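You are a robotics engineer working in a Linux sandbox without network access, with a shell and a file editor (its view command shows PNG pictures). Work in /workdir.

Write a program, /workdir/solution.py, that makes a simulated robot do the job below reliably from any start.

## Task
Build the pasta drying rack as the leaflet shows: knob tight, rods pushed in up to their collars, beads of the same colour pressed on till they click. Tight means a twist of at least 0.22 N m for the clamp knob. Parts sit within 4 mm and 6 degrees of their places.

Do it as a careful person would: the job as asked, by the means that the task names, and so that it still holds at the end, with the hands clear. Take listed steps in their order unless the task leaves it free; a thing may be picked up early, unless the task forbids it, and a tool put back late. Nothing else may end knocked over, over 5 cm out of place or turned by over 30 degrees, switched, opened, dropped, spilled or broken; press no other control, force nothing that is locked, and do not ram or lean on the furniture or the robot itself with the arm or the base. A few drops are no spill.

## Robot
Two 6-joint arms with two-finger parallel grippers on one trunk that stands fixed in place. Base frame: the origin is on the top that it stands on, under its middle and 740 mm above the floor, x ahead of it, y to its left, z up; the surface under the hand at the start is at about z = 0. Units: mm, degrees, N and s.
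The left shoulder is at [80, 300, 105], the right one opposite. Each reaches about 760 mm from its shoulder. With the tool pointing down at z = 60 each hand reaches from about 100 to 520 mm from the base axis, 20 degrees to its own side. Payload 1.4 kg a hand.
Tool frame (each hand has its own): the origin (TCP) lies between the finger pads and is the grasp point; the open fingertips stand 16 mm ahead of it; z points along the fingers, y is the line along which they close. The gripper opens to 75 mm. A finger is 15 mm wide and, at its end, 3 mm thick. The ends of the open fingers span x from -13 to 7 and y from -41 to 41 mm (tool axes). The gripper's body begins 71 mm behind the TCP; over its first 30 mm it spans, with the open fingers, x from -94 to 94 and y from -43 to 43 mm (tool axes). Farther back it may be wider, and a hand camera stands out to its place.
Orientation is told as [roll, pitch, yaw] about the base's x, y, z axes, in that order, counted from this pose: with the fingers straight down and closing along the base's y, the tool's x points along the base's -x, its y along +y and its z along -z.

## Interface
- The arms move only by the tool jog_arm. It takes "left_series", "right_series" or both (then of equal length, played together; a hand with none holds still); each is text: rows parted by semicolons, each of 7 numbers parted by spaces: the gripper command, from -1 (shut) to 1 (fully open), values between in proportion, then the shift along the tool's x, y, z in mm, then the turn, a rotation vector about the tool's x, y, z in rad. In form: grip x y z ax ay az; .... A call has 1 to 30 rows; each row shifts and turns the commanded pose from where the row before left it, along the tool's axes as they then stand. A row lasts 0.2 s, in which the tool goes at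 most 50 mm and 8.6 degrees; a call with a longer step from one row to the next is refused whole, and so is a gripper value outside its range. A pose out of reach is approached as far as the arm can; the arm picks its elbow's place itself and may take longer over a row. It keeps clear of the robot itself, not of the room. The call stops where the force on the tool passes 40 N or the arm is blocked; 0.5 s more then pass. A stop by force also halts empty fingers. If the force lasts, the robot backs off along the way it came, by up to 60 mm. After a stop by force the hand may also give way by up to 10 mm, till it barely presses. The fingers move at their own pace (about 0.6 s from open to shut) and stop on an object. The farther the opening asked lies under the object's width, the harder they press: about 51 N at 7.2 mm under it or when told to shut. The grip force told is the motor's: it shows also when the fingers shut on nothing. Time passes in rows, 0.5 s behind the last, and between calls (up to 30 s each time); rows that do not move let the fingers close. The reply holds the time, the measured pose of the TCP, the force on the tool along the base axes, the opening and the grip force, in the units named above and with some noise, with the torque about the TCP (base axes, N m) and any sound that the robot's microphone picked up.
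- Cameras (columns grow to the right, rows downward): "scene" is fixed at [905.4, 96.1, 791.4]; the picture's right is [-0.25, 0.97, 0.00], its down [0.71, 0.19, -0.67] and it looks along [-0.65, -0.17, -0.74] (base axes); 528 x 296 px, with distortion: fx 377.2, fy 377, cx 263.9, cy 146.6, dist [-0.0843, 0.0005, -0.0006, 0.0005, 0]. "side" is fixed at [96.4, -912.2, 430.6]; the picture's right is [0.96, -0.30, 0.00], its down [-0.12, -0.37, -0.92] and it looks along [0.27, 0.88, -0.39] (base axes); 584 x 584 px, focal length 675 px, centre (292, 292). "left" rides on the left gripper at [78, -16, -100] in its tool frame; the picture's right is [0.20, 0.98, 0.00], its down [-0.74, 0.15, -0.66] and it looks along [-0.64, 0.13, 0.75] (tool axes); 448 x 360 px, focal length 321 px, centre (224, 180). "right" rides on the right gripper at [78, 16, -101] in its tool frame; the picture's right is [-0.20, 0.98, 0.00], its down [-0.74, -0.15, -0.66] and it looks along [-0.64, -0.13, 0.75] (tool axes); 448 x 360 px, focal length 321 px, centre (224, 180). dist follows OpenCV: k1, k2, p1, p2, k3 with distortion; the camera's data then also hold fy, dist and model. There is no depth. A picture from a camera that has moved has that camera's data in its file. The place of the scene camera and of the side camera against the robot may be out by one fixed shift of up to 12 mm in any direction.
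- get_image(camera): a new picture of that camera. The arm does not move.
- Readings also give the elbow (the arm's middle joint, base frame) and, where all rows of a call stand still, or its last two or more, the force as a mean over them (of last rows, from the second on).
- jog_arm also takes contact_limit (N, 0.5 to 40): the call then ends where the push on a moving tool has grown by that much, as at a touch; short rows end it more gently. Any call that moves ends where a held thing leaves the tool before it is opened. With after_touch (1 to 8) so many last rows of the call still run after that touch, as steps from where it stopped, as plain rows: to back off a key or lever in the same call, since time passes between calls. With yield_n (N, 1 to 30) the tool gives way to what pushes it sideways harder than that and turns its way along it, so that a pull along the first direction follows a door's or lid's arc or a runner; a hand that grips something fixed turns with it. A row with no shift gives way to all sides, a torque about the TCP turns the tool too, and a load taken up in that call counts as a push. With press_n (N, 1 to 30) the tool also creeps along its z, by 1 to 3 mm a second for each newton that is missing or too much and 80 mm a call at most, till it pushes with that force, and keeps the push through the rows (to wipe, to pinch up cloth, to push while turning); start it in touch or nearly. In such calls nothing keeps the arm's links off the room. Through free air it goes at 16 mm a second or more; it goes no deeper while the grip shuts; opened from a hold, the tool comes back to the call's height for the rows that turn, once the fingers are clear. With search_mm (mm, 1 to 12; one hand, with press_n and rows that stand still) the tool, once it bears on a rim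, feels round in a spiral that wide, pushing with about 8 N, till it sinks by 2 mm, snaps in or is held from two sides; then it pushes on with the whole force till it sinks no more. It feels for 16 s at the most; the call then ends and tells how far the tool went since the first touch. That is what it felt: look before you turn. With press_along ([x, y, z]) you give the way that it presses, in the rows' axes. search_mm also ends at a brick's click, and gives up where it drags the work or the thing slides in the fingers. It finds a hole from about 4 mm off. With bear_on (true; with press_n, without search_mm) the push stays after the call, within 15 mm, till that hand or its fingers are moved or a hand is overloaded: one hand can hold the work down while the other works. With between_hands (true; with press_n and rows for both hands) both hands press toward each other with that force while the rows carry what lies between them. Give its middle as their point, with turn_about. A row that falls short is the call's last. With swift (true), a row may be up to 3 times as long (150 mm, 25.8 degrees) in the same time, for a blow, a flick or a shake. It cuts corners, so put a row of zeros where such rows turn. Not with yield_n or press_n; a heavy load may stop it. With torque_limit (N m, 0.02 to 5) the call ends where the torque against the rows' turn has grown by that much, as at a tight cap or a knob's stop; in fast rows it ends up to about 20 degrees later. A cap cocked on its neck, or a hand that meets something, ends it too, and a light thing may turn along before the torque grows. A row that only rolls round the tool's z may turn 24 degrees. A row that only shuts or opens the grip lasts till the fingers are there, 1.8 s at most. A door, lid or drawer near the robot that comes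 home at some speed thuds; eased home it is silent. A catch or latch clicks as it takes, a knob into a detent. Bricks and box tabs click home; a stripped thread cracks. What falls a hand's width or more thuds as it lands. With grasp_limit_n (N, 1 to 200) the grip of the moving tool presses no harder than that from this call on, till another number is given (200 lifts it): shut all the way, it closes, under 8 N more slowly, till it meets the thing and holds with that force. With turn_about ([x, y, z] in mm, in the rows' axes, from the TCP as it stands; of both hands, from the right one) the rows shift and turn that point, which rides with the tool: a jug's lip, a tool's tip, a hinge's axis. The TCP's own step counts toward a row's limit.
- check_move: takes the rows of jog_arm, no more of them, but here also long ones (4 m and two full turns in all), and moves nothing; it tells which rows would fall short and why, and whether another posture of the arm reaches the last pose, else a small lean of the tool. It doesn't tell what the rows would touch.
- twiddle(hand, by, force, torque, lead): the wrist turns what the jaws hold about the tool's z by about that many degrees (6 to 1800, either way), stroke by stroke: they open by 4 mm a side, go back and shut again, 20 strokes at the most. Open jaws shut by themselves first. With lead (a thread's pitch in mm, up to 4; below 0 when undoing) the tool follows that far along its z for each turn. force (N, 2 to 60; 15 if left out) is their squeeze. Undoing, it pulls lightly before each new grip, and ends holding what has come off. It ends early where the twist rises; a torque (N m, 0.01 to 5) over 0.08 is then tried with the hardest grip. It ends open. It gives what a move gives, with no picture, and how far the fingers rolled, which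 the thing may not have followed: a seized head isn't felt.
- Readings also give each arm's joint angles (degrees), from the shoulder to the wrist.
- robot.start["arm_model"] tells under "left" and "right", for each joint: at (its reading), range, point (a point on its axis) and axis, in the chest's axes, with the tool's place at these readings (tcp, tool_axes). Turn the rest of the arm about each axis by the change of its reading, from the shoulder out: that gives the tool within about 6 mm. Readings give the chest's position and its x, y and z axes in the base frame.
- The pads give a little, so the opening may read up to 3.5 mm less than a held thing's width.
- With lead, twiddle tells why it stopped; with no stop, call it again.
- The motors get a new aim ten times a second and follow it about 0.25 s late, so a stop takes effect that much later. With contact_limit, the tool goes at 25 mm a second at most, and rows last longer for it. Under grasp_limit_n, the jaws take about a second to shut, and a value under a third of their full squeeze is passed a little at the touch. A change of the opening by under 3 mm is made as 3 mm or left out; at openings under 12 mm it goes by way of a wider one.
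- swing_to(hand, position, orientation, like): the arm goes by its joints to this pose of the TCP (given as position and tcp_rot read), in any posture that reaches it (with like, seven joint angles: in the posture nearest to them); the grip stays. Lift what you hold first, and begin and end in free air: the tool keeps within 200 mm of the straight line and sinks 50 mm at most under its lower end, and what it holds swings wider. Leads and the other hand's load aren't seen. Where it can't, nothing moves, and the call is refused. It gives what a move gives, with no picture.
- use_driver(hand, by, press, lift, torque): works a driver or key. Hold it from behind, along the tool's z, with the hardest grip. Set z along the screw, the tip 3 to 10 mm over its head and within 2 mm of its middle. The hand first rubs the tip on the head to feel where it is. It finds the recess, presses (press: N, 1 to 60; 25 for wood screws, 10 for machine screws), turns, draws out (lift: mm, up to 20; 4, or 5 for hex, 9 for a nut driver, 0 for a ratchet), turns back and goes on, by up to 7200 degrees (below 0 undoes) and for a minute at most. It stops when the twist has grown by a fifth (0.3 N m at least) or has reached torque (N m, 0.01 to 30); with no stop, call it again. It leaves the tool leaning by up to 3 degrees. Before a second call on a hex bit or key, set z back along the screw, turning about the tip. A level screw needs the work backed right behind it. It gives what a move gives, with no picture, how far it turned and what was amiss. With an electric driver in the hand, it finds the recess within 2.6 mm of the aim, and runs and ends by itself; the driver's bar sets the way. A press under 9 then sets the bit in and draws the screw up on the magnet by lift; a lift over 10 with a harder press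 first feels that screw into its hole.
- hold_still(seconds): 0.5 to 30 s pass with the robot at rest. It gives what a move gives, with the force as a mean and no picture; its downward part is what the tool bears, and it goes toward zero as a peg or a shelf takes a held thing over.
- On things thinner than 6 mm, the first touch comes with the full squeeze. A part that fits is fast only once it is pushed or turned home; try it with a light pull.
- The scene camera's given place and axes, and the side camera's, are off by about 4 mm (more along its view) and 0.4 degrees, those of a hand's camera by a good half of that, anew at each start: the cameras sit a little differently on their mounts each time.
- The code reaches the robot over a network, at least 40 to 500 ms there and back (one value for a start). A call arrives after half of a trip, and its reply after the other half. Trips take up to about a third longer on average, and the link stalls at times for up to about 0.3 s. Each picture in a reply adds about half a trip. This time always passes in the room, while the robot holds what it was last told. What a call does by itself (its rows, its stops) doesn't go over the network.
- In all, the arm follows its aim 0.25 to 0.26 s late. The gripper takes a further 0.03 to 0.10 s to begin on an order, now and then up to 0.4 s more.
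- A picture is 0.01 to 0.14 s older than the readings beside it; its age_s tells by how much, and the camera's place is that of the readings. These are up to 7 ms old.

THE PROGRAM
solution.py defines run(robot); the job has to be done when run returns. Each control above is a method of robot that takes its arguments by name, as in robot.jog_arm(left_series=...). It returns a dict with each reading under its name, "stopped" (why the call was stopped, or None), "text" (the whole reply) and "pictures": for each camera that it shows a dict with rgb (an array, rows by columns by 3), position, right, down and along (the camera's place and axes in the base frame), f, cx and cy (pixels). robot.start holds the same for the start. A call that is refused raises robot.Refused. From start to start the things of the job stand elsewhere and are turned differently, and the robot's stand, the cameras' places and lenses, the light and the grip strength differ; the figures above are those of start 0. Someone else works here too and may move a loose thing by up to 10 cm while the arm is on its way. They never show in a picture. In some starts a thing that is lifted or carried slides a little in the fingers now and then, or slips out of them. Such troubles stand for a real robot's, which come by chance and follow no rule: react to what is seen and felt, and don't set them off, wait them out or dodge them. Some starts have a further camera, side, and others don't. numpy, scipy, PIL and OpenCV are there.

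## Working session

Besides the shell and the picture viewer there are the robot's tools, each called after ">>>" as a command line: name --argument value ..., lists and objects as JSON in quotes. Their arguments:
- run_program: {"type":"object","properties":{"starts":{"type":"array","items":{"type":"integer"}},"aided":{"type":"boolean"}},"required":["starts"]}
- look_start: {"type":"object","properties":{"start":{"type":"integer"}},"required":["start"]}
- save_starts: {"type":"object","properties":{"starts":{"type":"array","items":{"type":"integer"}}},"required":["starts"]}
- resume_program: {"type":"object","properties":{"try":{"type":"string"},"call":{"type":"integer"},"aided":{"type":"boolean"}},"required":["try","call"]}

Start 0 reads:
time: 0.0
left_position: [306.2, 297.0, 119.2]
left_tcp_rot: [-0.2, 0.2, 0.0]
left_force: [-0.1, 0.3, 0.8]
left_moment: [0.0, -0.05, 0.03]
left_finger_gap: 75.0
left_finger_force: 0.0
left_joint angles: [0.4, 4.1, 0.0, 101.7, 74.3, 89.8, 0.5]
left_elbow: [99.0, 300.0, 368.1]
right_position: [397.9, -296.8, 121.8]
right_tcp_rot: [0.3, 1.2, 0.0]
right_force: [-0.9, -0.3, -0.4]
right_moment: [0.01, -0.03, 0.0]
right_finger_gap: 75.0
right_finger_force: 0.0
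right_joint angles: [0.4, 25.9, 0.0, 73.6, 81.7, 89.7, 0.4]
right_elbow: [196.0, -298.9, 342.0]
chest position: [0.1, 0.1, 105.0]
chest axes: [[1.0, 0.0, 0.0], [0.0, 1.0, 0.0], [0.0, 0.0, 1.0]]
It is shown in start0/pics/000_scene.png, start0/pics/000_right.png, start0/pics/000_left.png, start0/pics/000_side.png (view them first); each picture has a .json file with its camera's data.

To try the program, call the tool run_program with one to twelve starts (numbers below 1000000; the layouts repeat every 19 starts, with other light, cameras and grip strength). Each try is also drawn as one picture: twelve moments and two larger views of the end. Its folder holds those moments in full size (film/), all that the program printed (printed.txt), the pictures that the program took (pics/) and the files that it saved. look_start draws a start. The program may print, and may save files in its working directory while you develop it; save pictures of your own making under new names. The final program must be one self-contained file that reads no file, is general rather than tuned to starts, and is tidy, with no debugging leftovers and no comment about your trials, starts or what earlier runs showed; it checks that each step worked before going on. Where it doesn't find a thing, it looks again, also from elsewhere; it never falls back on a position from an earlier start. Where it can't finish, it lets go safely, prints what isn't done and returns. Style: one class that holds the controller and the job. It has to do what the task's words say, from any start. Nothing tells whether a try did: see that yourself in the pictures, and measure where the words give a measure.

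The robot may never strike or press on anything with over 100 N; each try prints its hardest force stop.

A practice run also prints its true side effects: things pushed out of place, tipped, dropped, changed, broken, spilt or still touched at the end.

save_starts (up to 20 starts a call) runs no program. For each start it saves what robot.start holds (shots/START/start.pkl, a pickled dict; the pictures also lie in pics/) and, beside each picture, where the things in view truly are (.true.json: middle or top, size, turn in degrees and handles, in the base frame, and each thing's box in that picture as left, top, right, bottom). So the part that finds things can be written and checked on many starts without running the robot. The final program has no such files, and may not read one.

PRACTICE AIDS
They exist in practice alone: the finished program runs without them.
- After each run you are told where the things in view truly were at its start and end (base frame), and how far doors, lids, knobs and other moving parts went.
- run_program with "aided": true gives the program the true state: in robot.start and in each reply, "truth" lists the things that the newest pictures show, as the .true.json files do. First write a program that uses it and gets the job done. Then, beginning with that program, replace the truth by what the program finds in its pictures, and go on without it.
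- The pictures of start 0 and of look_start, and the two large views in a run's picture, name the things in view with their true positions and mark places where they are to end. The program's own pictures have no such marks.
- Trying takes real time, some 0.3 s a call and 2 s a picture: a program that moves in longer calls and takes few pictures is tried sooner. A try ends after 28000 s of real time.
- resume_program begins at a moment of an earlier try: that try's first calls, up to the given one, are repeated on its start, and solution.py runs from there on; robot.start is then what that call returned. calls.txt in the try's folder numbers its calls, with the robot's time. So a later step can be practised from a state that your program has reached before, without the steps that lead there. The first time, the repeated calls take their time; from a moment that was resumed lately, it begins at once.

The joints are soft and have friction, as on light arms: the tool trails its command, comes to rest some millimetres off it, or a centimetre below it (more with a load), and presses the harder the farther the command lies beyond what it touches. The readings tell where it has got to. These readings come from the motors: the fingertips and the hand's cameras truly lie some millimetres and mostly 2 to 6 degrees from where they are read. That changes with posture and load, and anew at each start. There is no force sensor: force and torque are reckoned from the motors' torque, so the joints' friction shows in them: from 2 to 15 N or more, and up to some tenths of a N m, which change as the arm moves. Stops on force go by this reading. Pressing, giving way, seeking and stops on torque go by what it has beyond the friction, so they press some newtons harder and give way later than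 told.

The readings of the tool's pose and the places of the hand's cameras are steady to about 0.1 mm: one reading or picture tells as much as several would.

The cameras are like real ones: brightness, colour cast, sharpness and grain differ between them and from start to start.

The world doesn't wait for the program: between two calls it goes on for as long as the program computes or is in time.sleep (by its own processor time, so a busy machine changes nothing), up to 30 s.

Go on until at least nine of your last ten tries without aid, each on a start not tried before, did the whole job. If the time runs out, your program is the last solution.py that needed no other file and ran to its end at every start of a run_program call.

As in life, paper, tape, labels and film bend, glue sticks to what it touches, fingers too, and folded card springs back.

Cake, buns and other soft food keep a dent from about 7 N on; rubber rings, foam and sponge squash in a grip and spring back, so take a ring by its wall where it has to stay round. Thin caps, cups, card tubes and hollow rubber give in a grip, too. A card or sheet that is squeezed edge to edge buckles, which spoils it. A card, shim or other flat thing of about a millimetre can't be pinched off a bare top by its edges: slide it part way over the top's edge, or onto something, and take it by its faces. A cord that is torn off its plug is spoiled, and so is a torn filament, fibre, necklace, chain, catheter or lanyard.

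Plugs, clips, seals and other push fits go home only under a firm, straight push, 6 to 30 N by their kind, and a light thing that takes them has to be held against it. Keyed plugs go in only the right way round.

```bash
cd /workdir; ls -laR . | head -50; nproc; free -g; python3 -c "import cv2, numpy, scipy; print(cv2.__version__, numpy.__version__, scipy.__version__)"; cat start0/pics/*.json
```

```text
.:
total 16
drwxr-xr-x  4 agent agent 4096 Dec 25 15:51 .
drwxr-xr-x 22 root  root  4096 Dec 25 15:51 ..
drwxr-xr-x  2 agent agent 4096 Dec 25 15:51 pics
drwxr-xr-x  3 agent agent 4096 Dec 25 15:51 start0

./pics:
total 8
drwxr-xr-x 2 agent agent 4096 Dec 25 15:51 .
drwxr-xr-x 4 agent agent 4096 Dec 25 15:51 ..

./start0:
total 12
drwxr-xr-x 3 agent agent 4096 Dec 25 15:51 .
drwxr-xr-x 4 agent agent 4096 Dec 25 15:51 ..
drwxr-xr-x 2 agent agent 4096 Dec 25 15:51 pics

./start0/pics:
total 1236
drwxr-xr-x 2 agent agent   4096 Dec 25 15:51 .
drwxr-xr-x 3 agent agent   4096 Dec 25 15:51 ..
-rw-r--r-- 1 agent agent    196 Jan  1  1970 000_left.json
-rw-r--r-- 1 agent agent 229000 Jan  1  1970 000_left.png
-rw-r--r-- 1 agent agent    196 Jan  1  1970 000_right.json
-rw-r--r-- 1 agent agent 230837 Jan  1  1970 000_right.png
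-rw-r--r-- 1 agent agent    273 Jan  1  1970 000_scene.json
-rw-r--r-- 1 agent agent 235143 Jan  1  1970 000_scene.png
-rw-r--r-- 1 agent agent    195 Jan  1  1970 000_side.json
-rw-r--r-- 1 agent agent 539517 Jan  1  1970 000_side.png
2
               total        used        free      shared  buff/cache   available
Mem:               3           0           3           0           0           3
Swap:              0           0           0
4.12.0 2.3.5 1.16.1
{"position": [228.4, 281.1, 219.6], "right": [-0.2045, 0.9788, -0.0027], "down": [0.7396, 0.1562, 0.6547], "along": [0.6413, 0.1318, -0.7559], "f": 321.4, "cx": 224.0, "cy": 180.0, "age_s": 0.013}{"position": [322.3, -281.9, 224.0], "right": [0.202, 0.9794, 0.0009], "down": [0.7523, -0.1557, 0.6401], "along": [0.6271, -0.1286, -0.7682], "f": 321.4, "cx": 224.0, "cy": 180.0, "age_s": 0.016}{"position": [905.4, 96.1, 791.4], "right": [-0.2523, 0.9676, 0.0], "down": [0.7143, 0.1863, -0.6746], "along": [-0.6527, -0.1702, -0.7382], "f": 377.2, "cx": 263.9, "cy": 146.6, "fy": 377.0, "dist": [-0.0843, 0.0005, -0.0006, 0.0005, 0], "model": "radial", "age_s": 0.082}{"position": [96.4, -912.2, 430.6], "right": [0.9554, -0.2953, 0.0], "down": [-0.1154, -0.3732, -0.9205], "along": [0.2719, 0.8795, -0.3907], "f": 674.8, "cx": 292.0, "cy": 292.0, "age_s": 0.103}
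```

View /workdir/start0/pics/000_scene.png

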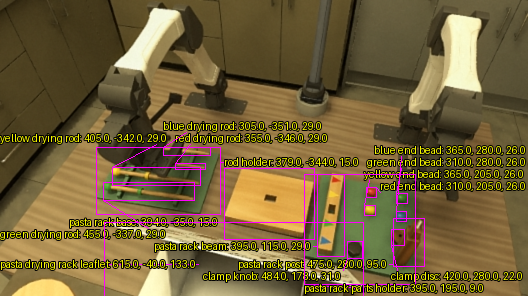

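View /workdir/start0/pics/000_right.png

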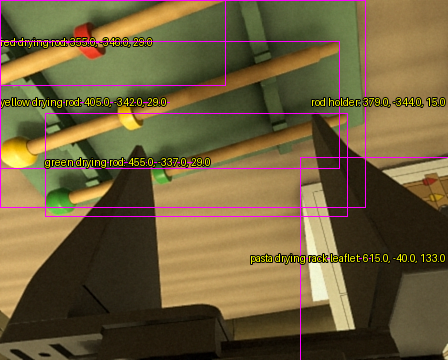

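View /workdir/start0/pics/000_left.png

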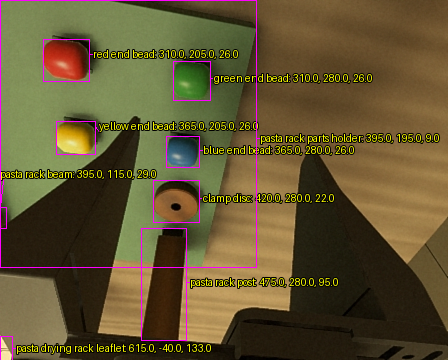

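View /workdir/start0/pics/000_side.png

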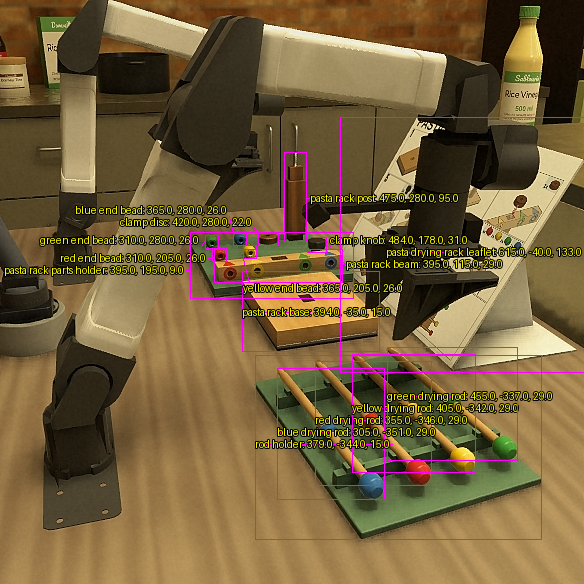

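>>> save_starts --starts '[0,1,2,3,4,5,6,7,8,9,10,11,12,13,14,15,16,17,18]'

```text
shots/0: start.pkl, pics/000_scene.true.json, pics/000_right.true.json, pics/000_left.true.json, pics/000_side.true.json
shots/1: start.pkl, pics/000_scene.true.json, pics/000_right.true.json, pics/000_left.true.json, pics/000_side.true.json
shots/2: start.pkl, pics/000_scene.true.json, pics/000_right.true.json, pics/000_left.true.json, pics/000_side.true.json
shots/3: start.pkl, pics/000_scene.true.json, pics/000_right.true.json, pics/000_left.true.json, pics/000_side.true.json
shots/4: start.pkl, pics/000_scene.true.json, pics/000_right.true.json, pics/000_left.true.json, pics/000_side.true.json
shots/5: start.pkl, pics/000_scene.true.json, pics/000_right.true.json, pics/000_left.true.json, pics/000_side.true.json
shots/6: start.pkl, pics/000_scene.true.json, pics/000_right.true.json, pics/000_left.true.json, pics/000_side.true.json
shots/7: start.pkl, pics/000_scene.true.json, pics/000_right.true.json, pics/000_left.true.json, pics/000_side.true.json
shots/8: start.pkl, pics/000_scene.true.json, pics/000_right.true.json, pics/000_left.true.json, pics/000_side.true.json
shots/9: start.pkl, pics/000_scene.true.json, pics/000_right.true.json, pics/000_left.true.json, pics/000_side.true.json
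shots/10: start.pkl, pics/000_scene.true.json, pics/000_right.true.json, pics/000_left.true.json, pics/000_side.true.json
shots/11: start.pkl, pics/000_scene.true.json, pics/000_right.true.json, pics/000_left.true.json, pics/000_side.true.json
shots/12: start.pkl, pics/000_scene.true.json, pics/000_right.true.json, pics/000_left.true.json, pics/000_side.true.json
shots/13: start.pkl, pics/000_scene.true.json, pics/000_right.true.json, pics/000_left.true.json, pics/000_side.true.json
shots/14: start.pkl, pics/000_scene.true.json, pics/000_right.true.json, pics/000_left.true.json, pics/000_side.true.json
shots/15: start.pkl, pics/000_scene.true.json, pics/000_right.true.json, pics/000_left.true.json, pics/000_side.true.json
shots/16: start.pkl, pics/000_scene.true.json, pics/000_right.true.json, pics/000_left.true.json, pics/000_side.true.json
shots/17: start.pkl, pics/000_scene.true.json, pics/000_right.true.json, pics/000_left.true.json, pics/000_side.true.json
shots/18: start.pkl, pics/000_scene.true.json, pics/000_right.true.json, pics/000_left.true.json, pics/000_side.true.json
```

```bash
cd /workdir; ls shots/0 shots/0/pics; cat shots/0/pics/000_scene.true.json; echo; python3 -c "
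import pickle
d=pickle.load(open('shots/0/start.pkl','rb'))
for k,v in d.items():
    if k=='pictures':
        for c,p in v.items(): print(c,{a:(b if a!='rgb' else b.shape) for a,b in p.items()})
    else: print(k,':',v)
"
```

```text
shots/0:
pics
start.pkl

shots/0/pics:
000_left.json
000_left.png
000_left.true.json
000_right.json
000_right.png
000_right.true.json
000_scene.json
000_scene.png
000_scene.true.json
000_side.json
000_side.png
000_side.true.json
{"time_s": 0.0, "things": [{"name": "pasta rack base", "centre": [394.0, -35.0, 15.0], "size": [150.0, 190.0, 30.0], "yaw": 1.0, "tilt": 0, "foot_top_z": [0.0, 31.0], "box": [224, 168, 314, 239]}, {"name": "pasta rack post", "centre": [475.0, 280.0, 95.0], "size": [26.0, 36.0, 181.0], "yaw": -90.0, "tilt": 0, "foot_top_z": [4.0, 185.0], "box": [393, 218, 424, 266]}, {"name": "pasta rack beam", "centre": [395.0, 115.0, 29.0], "size": [30.0, 216.0, 26.0], "yaw": -90.0, "tilt": 0, "foot_top_z": [16.0, 42.0], "box": [317, 174, 344, 256]}, {"name": "clamp disc", "centre": [420.0, 280.0, 22.0], "size": [38.0, 36.0, 12.0], "yaw": -90.0, "tilt": 0, "foot_top_z": [16.0, 28.0], "box": [391, 229, 404, 245]}, {"name": "red drying rod", "centre": [355.0, -346.0, 29.0], "size": [22.0, 22.0, 240.0], "yaw": 5.0, "tilt": 90, "foot_top_z": [16.0, 42.0], "box": [175, 163, 205, 169]}, {"name": "yellow drying rod", "centre": [405.0, -342.0, 29.0], "size": [22.0, 22.0, 240.0], "yaw": 5.0, "tilt": 90, "foot_top_z": [16.0, 42.0], "box": [112, 167, 200, 185]}, {"name": "green drying rod", "centre": [455.0, -337.0, 29.0], "size": [22.0, 22.0, 240.0], "yaw": 5.0, "tilt": 90, "foot_top_z": [16.0, 42.0], "box": [103, 182, 194, 200]}, {"name": "blue drying rod", "centre": [305.0, -351.0, 29.0], "size": [22.0, 22.0, 240.0], "yaw": 5.0, "tilt":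 90, "foot_top_z": [16.0, 42.0], "box": [163, 147, 210, 155]}, {"name": "clamp knob", "centre": [484.0, 178.0, 31.0], "size": [34.0, 34.0, 30.0], "yaw": 113.0, "tilt": 0, "foot_top_z": [16.0, 46.0], "box": [347, 241, 362, 258]}, {"name": "red end bead", "centre": [310.0, 205.0, 26.0], "size": [20.0, 20.0, 22.0], "yaw": 160.0, "tilt": 90, "foot_top_z": [16.0, 36.0], "box": [366, 187, 376, 197]}, {"name": "yellow end bead", "centre": [365.0, 205.0, 26.0], "size": [20.0, 20.0, 22.0], "yaw": 160.0, "tilt": 90, "foot_top_z": [16.0, 36.0], "box": [364, 205, 375, 215]}, {"name": "green end bead", "centre": [310.0, 280.0, 26.0], "size": [20.0, 20.0, 22.0], "yaw": 160.0, "tilt": 90, "foot_top_z": [16.0, 36.0], "box": [396, 193, 407, 203]}, {"name": "blue end bead", "centre": [365.0, 280.0, 26.0], "size": [20.0, 20.0, 22.0], "yaw": 160.0, "tilt": 90, "foot_top_z": [16.0, 36.0], "box": [396, 211, 406, 221]}, {"name": "rod holder", "centre": [379.0, -344.0, 15.0], "size": [280.0, 200.0, 30.0], "yaw": -85.0, "tilt": 0, "foot_top_z": [0.0, 30.0], "box": [96, 147, 220, 214]}, {"name": "pasta rack parts holder", "centre": [395.0, 195.0, 9.0], "size": [240.0, 240.0, 18.0], "yaw": -90.0, "tilt": 0, "foot_top_z": [0.0, 18.0], "box": [304, 174, 415, 284]}, {"name": "pasta drying rack leaflet", "centre": [615.0, -40.0, 133.0], "size": [420.0, 193.0, 265.0], "yaw": -90.0, "tilt": 0, "foot_top_z": [0.0, 265.0], "box": [104, 222, 363, 304]}]}
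stopped : None
text : time: 0.0
left_position: [306.2, 297.0, 119.2]
left_tcp_rot: [-0.2, 0.2, 0.0]
left_force: [-0.1, 0.3, 0.8]
left_moment: [0.0, -0.05, 0.03]
left_finger_gap: 75.0
left_finger_force: 0.0
left_joint angles: [0.4, 4.1, 0.0, 101.7, 74.3, 89.8, 0.5]
left_elbow: [99.0, 300.0, 368.1]
right_position: [397.9, -296.8, 121.8]
right_tcp_rot: [0.3, 1.2, 0.0]
right_force: [-0.9, -0.3, -0.4]
right_moment: [0.01, -0.03, 0.0]
right_finger_gap: 75.0
right_finger_force: 0.0
right_joint angles: [0.4, 25.9, 0.0, 73.6, 81.7, 89.7, 0.4]
right_elbow: [196.0, -298.9, 342.0]
chest position: [0.1, 0.1, 105.0]
chest axes: [[1.0, 0.0, 0.0], [0.0, 1.0, 0.0], [0.0, 0.0, 1.0]]
time : 0.0
left_position : [306.2, 297.0, 119.2]
left_tcp_rot : [-0.2, 0.2, 0.0]
left_force : [-0.1, 0.3, 0.8]
left_moment : [0.0, -0.05, 0.03]
left_finger_gap : 75.0
left_finger_force : 0.0
left_joint angles : [0.4, 4.1, 0.0, 101.7, 74.3, 89.8, 0.5]
left_elbow : [99.0, 300.0, 368.1]
right_position : [397.9, -296.8, 121.8]
right_tcp_rot : [0.3, 1.2, 0.0]
right_force : [-0.9, -0.3, -0.4]
right_moment : [0.01, -0.03, 0.0]
right_finger_gap : 75.0
right_finger_force : 0.0
right_joint angles : [0.4, 25.9, 0.0, 73.6, 81.7, 89.7, 0.4]
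right_elbow : [196.0, -298.9, 342.0]
chest position : [0.1, 0.1, 105.0]
chest axes : [[1.0, 0.0, 0.0], [0.0, 1.0, 0.0], [0.0, 0.0, 1.0]]
scene {'position': array([905.4,  96.1, 791.4]), 'right': array([-0.2523,  0.9676,  0.    ]), 'down': array([ 0.7143,  0.1863, -0.6746]), 'along': array([-0.6527, -0.1702, -0.7382]), 'f': 377.2, 'cx': 263.9, 'cy': 146.6, 'fy': 377.0, 'dist': array([-0.0843,  0.0005, -0.0006,  0.0005,  0.    ]), 'model': 'radial', 'age_s': 0.082, 'rgb': (296, 528, 3)}
right {'position': array([ 322.3, -281.9,  224. ]), 'right': array([2.020e-01, 9.794e-01, 9.000e-04]), 'down': array([ 0.7523, -0.1557,  0.6401]), 'along': array([ 0.6271, -0.1286, -0.7682]), 'f': 321.4, 'cx': 224.0, 'cy': 180.0, 'age_s': 0.016, 'rgb': (360, 448, 3)}
left {'position': array([228.4, 281.1, 219.6]), 'right': array([-0.2045,  0.9788, -0.0027]), 'down': array([0.7396, 0.1562, 0.6547]), 'along': array([ 0.6413,  0.1318, -0.7559]), 'f': 321.4, 'cx': 224.0, 'cy': 180.0, 'age_s': 0.013, 'rgb': (360, 448, 3)}
side {'position': array([  96.4, -912.2,  430.6]), 'right': array([ 0.9554, -0.2953,  0.    ]), 'down': array([-0.1154, -0.3732, -0.9205]), 'along': array([ 0.2719,  0.8795, -0.3907]), 'f': 674.8, 'cx': 292.0, 'cy': 292.0, 'age_s': 0.103, 'rgb': (584, 584, 3)}
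arm_model : {'left': {'at': [0.44, 4.11, 0.0, 101.71, 74.35, 89.78, 0.48], 'range': [[-148.0, 173.0], [-88.0, 118.0], [0.0, 0.0], [2.0, 175.0], [-88.0, 88.0], [2.0, 178.0], [-118.0, 118.0]], 'point': [[60.0, 300.0, -40.9], [80.0, 299.8, 0.0], [80.0, 299.8, 0.0], [98.9, 299.7, 263.4], [351.0, 297.8, 254.3], [390.3, 297.5, 180.2], [350.7, 297.7, 145.0]], 'axis': [[0.0, 0.0, -1.0], [0.0076, 1.0, 0.0], [0.0, 0.0, 0.0], [0.0076, 1.0, 0.0], [0.0076, 1.0, 0.0], [1.0, -0.0076, -0.0028], [0.0028, 0.0039, 1.0]], 'slides': [False, False, False, False, False, False, False], 'tcp': [306.3, 297.1, 14.2], 'tool_axes': [[-1.0, -0.0008, 0.0028], [-0.0008, 1.0, -0.0038], [-0.0028, -0.0039, -1.0]]}, 'right': {'at': [0.38, 25.95, 0.0, 73.61, 81.68, 89.72, 0.39], 'range': [[-148.0, 173.0], [-88.0, 118.0], [0.0, 0.0], [2.0, 175.0], [-88.0, 88.0], [2.0, 178.0], [-118.0, 118.0]], 'point': [[60.0, -300.0, -40.9], [80.0, -299.8, 0.0], [80.0, -299.8, 0.0], [195.5, -299.1, 237.4], [447.1, -297.4, 255.9], [485.0, -297.2, 181.1], [444.7, -297.3, 146.7]], 'axis': [[0.0, 0.0, 1.0], [-0.0066, 1.0, 0.0], [0.0, 0.0, 0.0], [-0.0066, 1.0, 0.0], [-0.0066, 1.0, 0.0], [-0.9997, -0.0066, 0.0215], [-0.0216, 0.0047, -0.9998]], 'slides': [False, False, False, False, False, False, False], 'tcp': [397.9, -296.7, 16.6], 'tool_axes': [[-0.9998, 0.0001, 0.0216], [0.0002, 1.0, 0.0047], [-0.0216, 0.0047, -0.9998]]}}
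```

```bash
cd /workdir; python3 -c "
import pickle,json,cv2,numpy as np
ims=[]
for s in range(19):
    d=pickle.load(open(f'shots/{s}/start.pkl','rb'))
    print('---',s,{c:(p['rgb'].shape,round(p['f'])) for c,p in d['pictures'].items()}, d['pictures']['scene']['position'], d['left_position'],d['right_position'],d['chest position'])
    T={}
    import glob
    for f in glob.glob(f'shots/{s}/pics/*.true.json'):
        for t in json.load(open(f))['things']: T[t['name']]=t
    for n in sorted(T):
        t=T[n]; print('    ',n,t['centre'],t['size'],t['yaw'],t['tilt'],{k:v for k,v in t.items() if k not in('name','centre','size','yaw','tilt','box','foot_top_z')})
" | head -150
```

```text
--- 0 {'scene': ((296, 528, 3), 377), 'right': ((360, 448, 3), 321), 'left': ((360, 448, 3), 321), 'side': ((584, 584, 3), 675)} [905.4  96.1 791.4] [306.2, 297.0, 119.2] [397.9, -296.8, 121.8] [0.1, 0.1, 105.0]
     blue drying rod [305.0, -351.0, 29.0] [22.0, 22.0, 240.0] 5.0 90 {}
     blue end bead [365.0, 280.0, 26.0] [20.0, 20.0, 22.0] 160.0 90 {}
     clamp disc [420.0, 280.0, 22.0] [38.0, 36.0, 12.0] -90.0 0 {}
     clamp knob [484.0, 178.0, 31.0] [34.0, 34.0, 30.0] 113.0 0 {}
     green drying rod [455.0, -337.0, 29.0] [22.0, 22.0, 240.0] 5.0 90 {}
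     green end bead [310.0, 280.0, 26.0] [20.0, 20.0, 22.0] 160.0 90 {}
     pasta drying rack leaflet [615.0, -40.0, 133.0] [420.0, 193.0, 265.0] -90.0 0 {}
     pasta rack base [394.0, -35.0, 15.0] [150.0, 190.0, 30.0] 1.0 0 {}
     pasta rack beam [395.0, 115.0, 29.0] [30.0, 216.0, 26.0] -90.0 0 {}
     pasta rack parts holder [395.0, 195.0, 9.0] [240.0, 240.0, 18.0] -90.0 0 {}
     pasta rack post [475.0, 280.0, 95.0] [26.0, 36.0, 181.0] -90.0 0 {}
     red drying rod [355.0, -346.0, 29.0] [22.0, 22.0, 240.0] 5.0 90 {}
     red end bead [310.0, 205.0, 26.0] [20.0, 20.0, 22.0] 160.0 90 {}
     rod holder [379.0, -344.0, 15.0] [280.0, 200.0, 30.0] -85.0 0 {}
     yellow drying rod [405.0, -342.0, 29.0] [22.0, 22.0, 240.0] 5.0 90 {}
     yellow end bead [365.0, 205.0, 26.0] [20.0, 20.0, 22.0] 160.0 90 {}
--- 1 {'scene': ((296, 528, 3), 377), 'right': ((360, 448, 3), 321), 'left': ((360, 448, 3), 321), 'side': ((584, 584, 3), 802)} [  84.5  -54.8 1040. ] [387.0, 220.8, 126.8] [396.3, -296.7, 122.0] [0.1, 0.1, 105.0]
     blue drying rod [304.0, -342.0, 29.0] [22.0, 22.0, 240.0] 1.0 90 {}
     blue end bead [349.0, 248.0, 26.0] [20.0, 20.0, 22.0] 159.0 90 {}
     clamp disc [404.0, 247.0, 22.0] [38.0, 36.0, 12.0] -90.0 0 {}
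     clamp knob [469.0, 172.0, 31.0] [34.0, 34.0, 30.0] -70.0 0 {}
     green drying rod [454.0, -340.0, 29.0] [22.0, 22.0, 240.0] 1.0 90 {}
     green end bead [294.0, 248.0, 26.0] [20.0, 20.0, 22.0] 159.0 90 {}
     pasta drying rack leaflet [615.0, -90.0, 133.0] [420.0, 193.0, 265.0] -90.0 0 {}
     pasta rack base [310.0, -75.0, 15.0] [150.0, 190.0, 30.0] -105.0 0 {}
     pasta rack beam [379.0, 83.0, 29.0] [30.0, 216.0, 26.0] -90.0 0 {}
     pasta rack parts holder [379.0, 163.0, 9.0] [240.0, 240.0, 18.0] -90.0 0 {}
     pasta rack post [459.0, 247.0, 95.0] [26.0, 36.0, 181.0] -90.0 0 {}
     red drying rod [354.0, -341.0, 29.0] [22.0, 22.0, 240.0] 1.0 90 {}
     red end bead [294.0, 173.0, 26.0] [20.0, 20.0, 22.0] 159.0 90 {}
     rod holder [378.0, -341.0, 15.0] [280.0, 200.0, 30.0] -89.0 0 {}
     yellow drying rod [404.0, -341.0, 29.0] [22.0, 22.0, 240.0] 1.0 90 {}
     yellow end bead [349.0, 173.0, 26.0] [20.0, 20.0, 22.0] 159.0 90 {}
--- 2 {'scene': ((296, 528, 3), 377), 'right': ((360, 448, 3), 321), 'left': ((360, 448, 3), 321), 'side': ((584, 584, 3), 802)} [-206.1 -711.8  680.5] [297.8, 243.5, 130.1] [397.3, -297.1, 121.8] [0.1, -0.1, 105.0]
     blue drying rod [248.0, -375.0, 29.0] [22.0, 22.0, 240.0] 8.0 90 {}
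     blue end bead [296.0, 246.0, 26.0] [20.0, 20.0, 22.0] 158.0 90 {}
     clamp disc [351.0, 245.0, 22.0] [38.0, 36.0, 12.0] -91.0 0 {}
     clamp knob [346.0, 151.0, 31.0] [34.0, 34.0, 30.0] -2.0 0 {}
     green drying rod [396.0, -354.0, 29.0] [22.0, 22.0, 240.0] 8.0 90 {}
     green end bead [241.0, 248.0, 26.0] [20.0, 20.0, 22.0] 158.0 90 {}
     pasta drying rack leaflet [561.0, -96.0, 133.0] [420.0, 193.0, 265.0] -90.0 0 {}
     pasta rack base [220.0, -96.0, 15.0] [150.0, 190.0, 30.0] -91.0 0 {}
     pasta rack beam [322.0, 81.0, 29.0] [30.0, 216.0, 26.0] -91.0 0 {}
     pasta rack parts holder [324.0, 161.0, 9.0] [240.0, 240.0, 18.0] -91.0 0 {}
     pasta rack post [406.0, 244.0, 95.0] [26.0, 36.0, 181.0] -91.0 0 {}
     red drying rod [297.0, -368.0, 29.0] [22.0, 22.0, 240.0] 8.0 90 {}
     red end bead [239.0, 173.0, 26.0] [20.0, 20.0, 22.0] 158.0 90 {}
     rod holder [321.0, -365.0, 15.0] [280.0, 200.0, 30.0] -82.0 0 {}
     yellow drying rod [347.0, -361.0, 29.0] [22.0, 22.0, 240.0] 8.0 90 {}
     yellow end bead [294.0, 171.0, 26.0] [20.0, 20.0, 22.0] 158.0 90 {}
--- 3 {'scene': ((296, 528, 3), 377), 'right': ((360, 448, 3), 321), 'left': ((360, 448, 3), 321), 'side': ((584, 584, 3), 802)} [-254.7 -474.5  784.7] [397.3, 296.8, 115.9] [397.8, -296.9, 122.2] [0.1, -0.1, 105.0]
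     blue drying rod [178.0, -234.0, 29.0] [22.0, 22.0, 240.0] 0.0 90 {}
     blue end bead [215.0, 330.0, 26.0] [20.0, 20.0, 22.0] 160.0 90 {}
     clamp disc [270.0, 330.0, 22.0] [38.0, 36.0, 12.0] -90.0 0 {}
     clamp knob [259.0, 269.0, 31.0] [34.0, 34.0, 30.0] -164.0 0 {}
     green drying rod [328.0, -234.0, 29.0] [22.0, 22.0, 240.0] 0.0 90 {}
     green end bead [160.0, 330.0, 26.0] [20.0, 20.0, 22.0] 160.0 90 {}
     pasta drying rack leaflet [465.0, 10.0, 133.0] [420.0, 193.0, 265.0] -90.0 0 {}
     pasta rack base [222.0, 3.0, 15.0] [150.0, 190.0, 30.0] -91.0 0 {}
     pasta rack beam [245.0, 165.0, 29.0] [30.0, 216.0, 26.0] -90.0 0 {}
     pasta rack parts holder [245.0, 245.0, 9.0] [240.0, 240.0, 18.0] -90.0 0 {}
     pasta rack post [325.0, 330.0, 95.0] [26.0, 36.0, 181.0] -90.0 0 {}
     red drying rod [228.0, -234.0, 29.0] [22.0, 22.0, 240.0] 0.0 90 {}
     red end bead [160.0, 255.0, 26.0] [20.0, 20.0, 22.0] 160.0 90 {}
     rod holder [252.0, -234.0, 15.0] [280.0, 200.0, 30.0] -90.0 0 {}
     yellow drying rod [278.0, -234.0, 29.0] [22.0, 22.0, 240.0] 0.0 90 {}
     yellow end bead [215.0, 255.0, 26.0] [20.0, 20.0, 22.0] 160.0 90 {}
--- 4 {'scene': ((296, 528, 3), 361), 'right': ((360, 448, 3), 321), 'left': ((360, 448, 3), 321), 'side': ((584, 584, 3), 802)} [696.5 110.7 875.3] [397.6, 296.4, 104.9] [399.5, -297.0, 127.5] [-0.1, -0.1, 105.1]
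     blue drying rod [214.0, -299.0, 29.0] [22.0, 22.0, 240.0] -1.0 90 {}
     blue end bead [265.0, 280.0, 26.0] [20.0, 20.0, 22.0] 160.0 90 {}
     clamp disc [363.0, 233.0, 22.0] [38.0, 36.0, 12.0] 171.0 0 {}
     clamp knob [357.0, 168.0, 31.0] [34.0, 34.0, 30.0] 104.0 0 {}
     green drying rod [364.0, -302.0, 29.0] [22.0, 22.0, 240.0] -1.0 90 {}
     green end bead [210.0, 280.0, 26.0] [20.0, 20.0, 22.0] 160.0 90 {}
     pasta drying rack leaflet [515.0, -40.0, 133.0] [420.0, 193.0, 265.0] -90.0 0 {}
     pasta rack base [232.0, -33.0, 15.0] [150.0, 190.0, 30.0] -86.0 0 {}
     pasta rack beam [206.0, 123.0, 29.0] [30.0, 216.0, 26.0] -70.0 0 {}
     pasta rack parts holder [295.0, 195.0, 9.0] [240.0, 240.0, 18.0] -90.0 0 {}
     pasta rack post [375.0, 280.0, 95.0] [26.0, 36.0, 181.0] -90.0 0 {}
     red drying rod [264.0, -300.0, 29.0] [22.0, 22.0, 240.0] -1.0 90 {}
     red end bead [210.0, 205.0, 26.0] [20.0, 20.0, 22.0] 160.0 90 {}
     rod holder [288.0, -300.0, 15.0] [280.0, 200.0, 30.0] -91.0 0 {}
     yellow drying rod [314.0, -301.0, 29.0] [22.0, 22.0, 240.0] -1.0 90 {}
     yellow end bead [265.0, 205.0, 26.0] [20.0, 20.0, 22.0] 160.0 90 {}
--- 5 {'scene': ((296, 528, 3), 377), 'right': ((360, 448, 3), 321), 'left': ((360, 448, 3), 321), 'side': ((584, 584, 3), 802)} [933.8  41.4 684.4] [304.6, 296.9, 129.6] [396.9, -296.6, 121.6] [0.0, -0.1, 104.9]
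     blue drying rod [266.0, -286.0, 29.0] [22.0, 22.0, 240.0] 2.0 90 {}
     blue end bead [303.0, 277.0, 26.0] [20.0, 20.0, 22.0] 159.0 90 {}
     clamp disc [358.0, 276.0, 22.0] [38.0, 36.0, 12.0] -90.0 0 {}
     clamp knob [349.0, 204.0, 31.0] [34.0, 34.0, 30.0] -55.0 0 {}
     green drying rod [416.0, -281.0, 29.0] [22.0, 22.0, 240.0] 2.0 90 {}
     green end bead [248.0, 277.0, 26.0] [20.0, 20.0, 22.0] 159.0 90 {}
     pasta drying rack leaflet [565.0, -40.0, 133.0] [420.0, 193.0, 265.0] -90.0 0 {}
     pasta rack base [312.0, -37.0, 15.0] [150.0, 190.0, 30.0] -83.0 0 {}
     pasta rack beam [332.0, 112.0, 29.0] [30.0, 216.0, 26.0] -90.0 0 {}
     pasta rack parts holder [332.0, 192.0, 9.0] [240.0, 240.0, 18.0] -90.0 0 {}
     pasta rack post [413.0, 276.0, 95.0] [26.0, 36.0, 181.0] -90.0 0 {}
     red drying rod [316.0, -284.0, 29.0] [22.0, 22.0, 240.0] 2.0 90 {}
     red end bead [248.0, 202.0, 26.0] [20.0, 20.0, 22.0] 159.0 90 {}
     rod holder [340.0, -284.0, 15.0] [280.0, 200.0, 30.0] -88.0 0 {}
     yellow drying rod [366.0, -283.0, 29.0] [22.0, 22.0, 240.0] 2.0 90 {}
     yellow end bead [303.0, 202.0, 26.0] [20.0, 20.0, 22.0] 159.0 90 {}
--- 6 {'scene': ((296, 528, 3), 377), 'right': ((360, 448, 3), 321), 'left': ((360, 448, 3), 321), 'side': ((584, 584, 3), 716)} [-109.9 -428.3  906.6] [387.3, 220.4, 125.8] [398.5, -296.3, 121.5] [-0.1, 0.1, 104.9]
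     blue drying rod [319.0, -302.0, 29.0] [22.0, 22.0, 240.0] -3.0 90 {}
     blue end bead [342.0, 322.0, 26.0] [20.0, 20.0, 22.0] 164.0 90 {}
     clamp disc [491.0, 264.0, 22.0] [38.0, 36.0, 12.0] 158.0 0 {}
     clamp knob [396.0, 239.0, 31.0] [34.0, 34.0, 30.0] -30.0 0 {}
     green drying rod [469.0, -311.0, 29.0] [22.0, 22.0, 240.0] -3.0 90 {}
     green end bead [288.0, 318.0, 26.0] [20.0, 20.0, 22.0] 164.0 90 {}
     pasta drying rack leaflet [617.0, -1.0, 133.0] [420.0, 193.0, 265.0] -91.0 0 {}
     pasta rack base [387.0, -1.0, 15.0] [150.0, 190.0, 30.0] -93.0 0 {}
     pasta rack beam [385.0, 160.0, 29.0] [30.0, 216.0, 26.0] -86.0 0 {}
     pasta rack parts holder [379.0, 240.0, 9.0] [240.0, 240.0, 18.0] -86.0 0 {}
     pasta rack post [452.0, 331.0, 95.0] [26.0, 36.0, 181.0] -86.0 0 {}
     red drying rod [369.0, -305.0, 29.0] [22.0, 22.0, 240.0] -3.0 90 {}
     red end bead [293.0, 244.0, 26.0] [20.0, 20.0, 22.0] 164.0 90 {}
     rod holder [393.0, -306.0, 15.0] [280.0, 200.0, 30.0] -93.0 0 {}
     yellow drying rod [419.0, -308.0, 29.0] [22.0, 22.0, 240.0] -3.0 90 {}
     yellow end bead [348.0, 248.0, 26.0] [20.0, 20.0, 22.0] 164.0 90 {}
--- 7 {'scene': ((296, 528, 3), 353), 'right': ((360, 448, 3), 321), 'left': ((360, 448, 3), 321), 'side': ((584, 584, 3), 802)} [-145.7 -513.1  828.9] [396.5, 296.7, 134.3] [396.9, -296.4, 122.2] [0.1, -0.0, 105.0]
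     blue drying rod [323.0, -307.0, 29.0] [22.0, 22.0, 240.0] -1.0 90 {}
     blue end bead [350.0, 328.0, 26.0] [20.0, 20.0, 22.0] 161.0 90 {}
     clamp disc [405.0, 329.0, 22.0] [38.0, 36.0, 12.0] -89.0 0 {}
     clamp knob [449.0, 236.0, 31.0] [34.0, 34.0, 30.0] 77.0 0 {}
     green drying rod [473.0, -309.0, 29.0] [22.0, 22.0, 240.0] -1.0 90 {}
     green end bead [295.0, 327.0, 26.0] [20.0, 20.0, 22.0] 161.0 90 {}
     pasta drying rack leaflet [615.0, 10.0, 133.0] [420.0, 193.0, 265.0] -90.0 0 {}
     pasta rack base [365.0, 19.0, 15.0] [150.0, 190.0, 30.0] -96.0 0 {}
     pasta rack beam [384.0, 164.0, 29.0] [30.0, 216.0, 26.0] -89.0 0 {}
     pasta rack parts holder [382.0, 244.0, 9.0] [240.0, 240.0, 18.0] -89.0 0 {}
     pasta rack post [460.0, 330.0, 95.0] [26.0, 36.0, 181.0] -89.0 0 {}
     red drying rod [373.0, -308.0, 29.0] [22.0, 22.0, 240.0] -1.0 90 {}
     red end bead [297.0, 252.0, 26.0] [20.0, 20.0, 22.0] 161.0 90 {}
     rod holder [398.0, -308.0, 15.0] [280.0, 200.0, 30.0] -91.0 0 {}
     yellow drying rod [423.0, -308.0, 29.0] [22.0, 22.0, 240.0] -1.0 90 {}
     yellow end bead [352.0, 253.0, 26.0] [20.0, 20.0, 22.0] 161.0 90 {}
--- 8 {'scene': ((296, 528, 3), 346), 'right': ((360, 448, 3), 321), 'left': ((360, 448, 3), 321), 'side': ((584, 584, 3), 802)} [ 892.4 -251.3  810.8] [396.6, 296.7, 117.2] [396.9, -296.6, 122.3] [-0.1, 0.1, 105.0]
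     blue drying rod [307.0, -369.0, 29.0] [22.0, 22.0, 240.0] 9.0 90 {}
     blue end bead [347.0, 225.0, 26.0] [20.0, 20.0, 22.0] 157.0 90 {}
     clamp disc [402.0, 223.0, 22.0] [38.0, 36.0, 12.0] -92.0 0 {}
     clamp knob [487.0, 166.0, 31.0] [34.0, 34.0, 30.0] 122.0 0 {}
     green drying rod [455.0, -345.0, 29.0] [22.0, 22.0, 240.0] 9.0 90 {}
     green end bead [293.0, 227.0, 26.0] [20.0, 20.0, 22.0] 157.0 90 {}
     pasta drying rack leaflet [615.0, -90.0, 133.0] [420.0, 193.0, 265.0] -90.0 0 {}
     pasta rack base [304.0, -96.0, 15.0] [150.0, 190.0, 30.0] -88.0 0 {}
     pasta rack beam [338.0, 83.0, 29.0] [30.0, 216.0, 26.0] 93.0 0 {}
     pasta rack parts holder [374.0, 139.0, 9.0] [240.0, 240.0, 18.0] -92.0 0 {}
     pasta rack post [457.0, 221.0, 95.0] [26.0, 36.0, 181.0] -92.0 0 {}
     red drying rod [356.0, -361.0, 29.0] [22.0, 22.0, 240.0] 9.0 90 {}
     red end bead [290.0, 152.0, 26.0] [20.0, 20.0, 22.0] 157.0 90 {}Traceback (most recent call last):
  File "<string>", line 12, in <module>
    t=T[n]; print('    ',n,t['centre'],t['size'],t['yaw'],t['tilt'],{k:v for k,v in t.items() if k not in('name','centre','size','yaw','tilt','box','foot_top_z')})
            ~~~~~^^^^^^^^^^^^^^^^^^^^^^^^^^^^^^^^^^^^^^^^^^^^^^^^^^^^^^^^^^^^^^^^^^^^^^^^^^^^^^^^^^^^^^^^^^^^^^^^^^^^^^^^^^^^^^^^^^^^^^^^^^^^^^^^^^^^^^^^^^^^^^^^^^
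BrokenPipeError: [Errno 32] Broken pipe
```

```bash
cd /workdir; mkdir -p v; python3 -c "
import pickle,json,cv2,numpy as np
ims=[]
for s in range(19):
    d=pickle.load(open(f'shots/{s}/start.pkl','rb'))
    im=d['pictures']['scene']['rgb'][:,:,::-1].copy()
    c=np.zeros((400,540,3),np.uint8); h,w=im.shape[:2]; 
    sc=min(540/w,400/h,1); im=cv2.resize(im,None,fx=sc,fy=sc); h,w=im.shape[:2]
    c[:h,:w]=im
    cv2.putText(c,str(s),(5,20),0,0.7,(0,255,255),2)
    ims.append(c)
ims.append(ims[0]*0)
ims.append(ims[0]*0)
cv2.imwrite('v/a.png',np.vstack([np.hstack(ims[i*3:i*3+3]) for i in range(3)]))
cv2.imwrite('v/b.png',np.vstack([np.hstack(ims[i*3:i*3+3]) for i in range(3,7)]))
"
```

```text
(no output)
```

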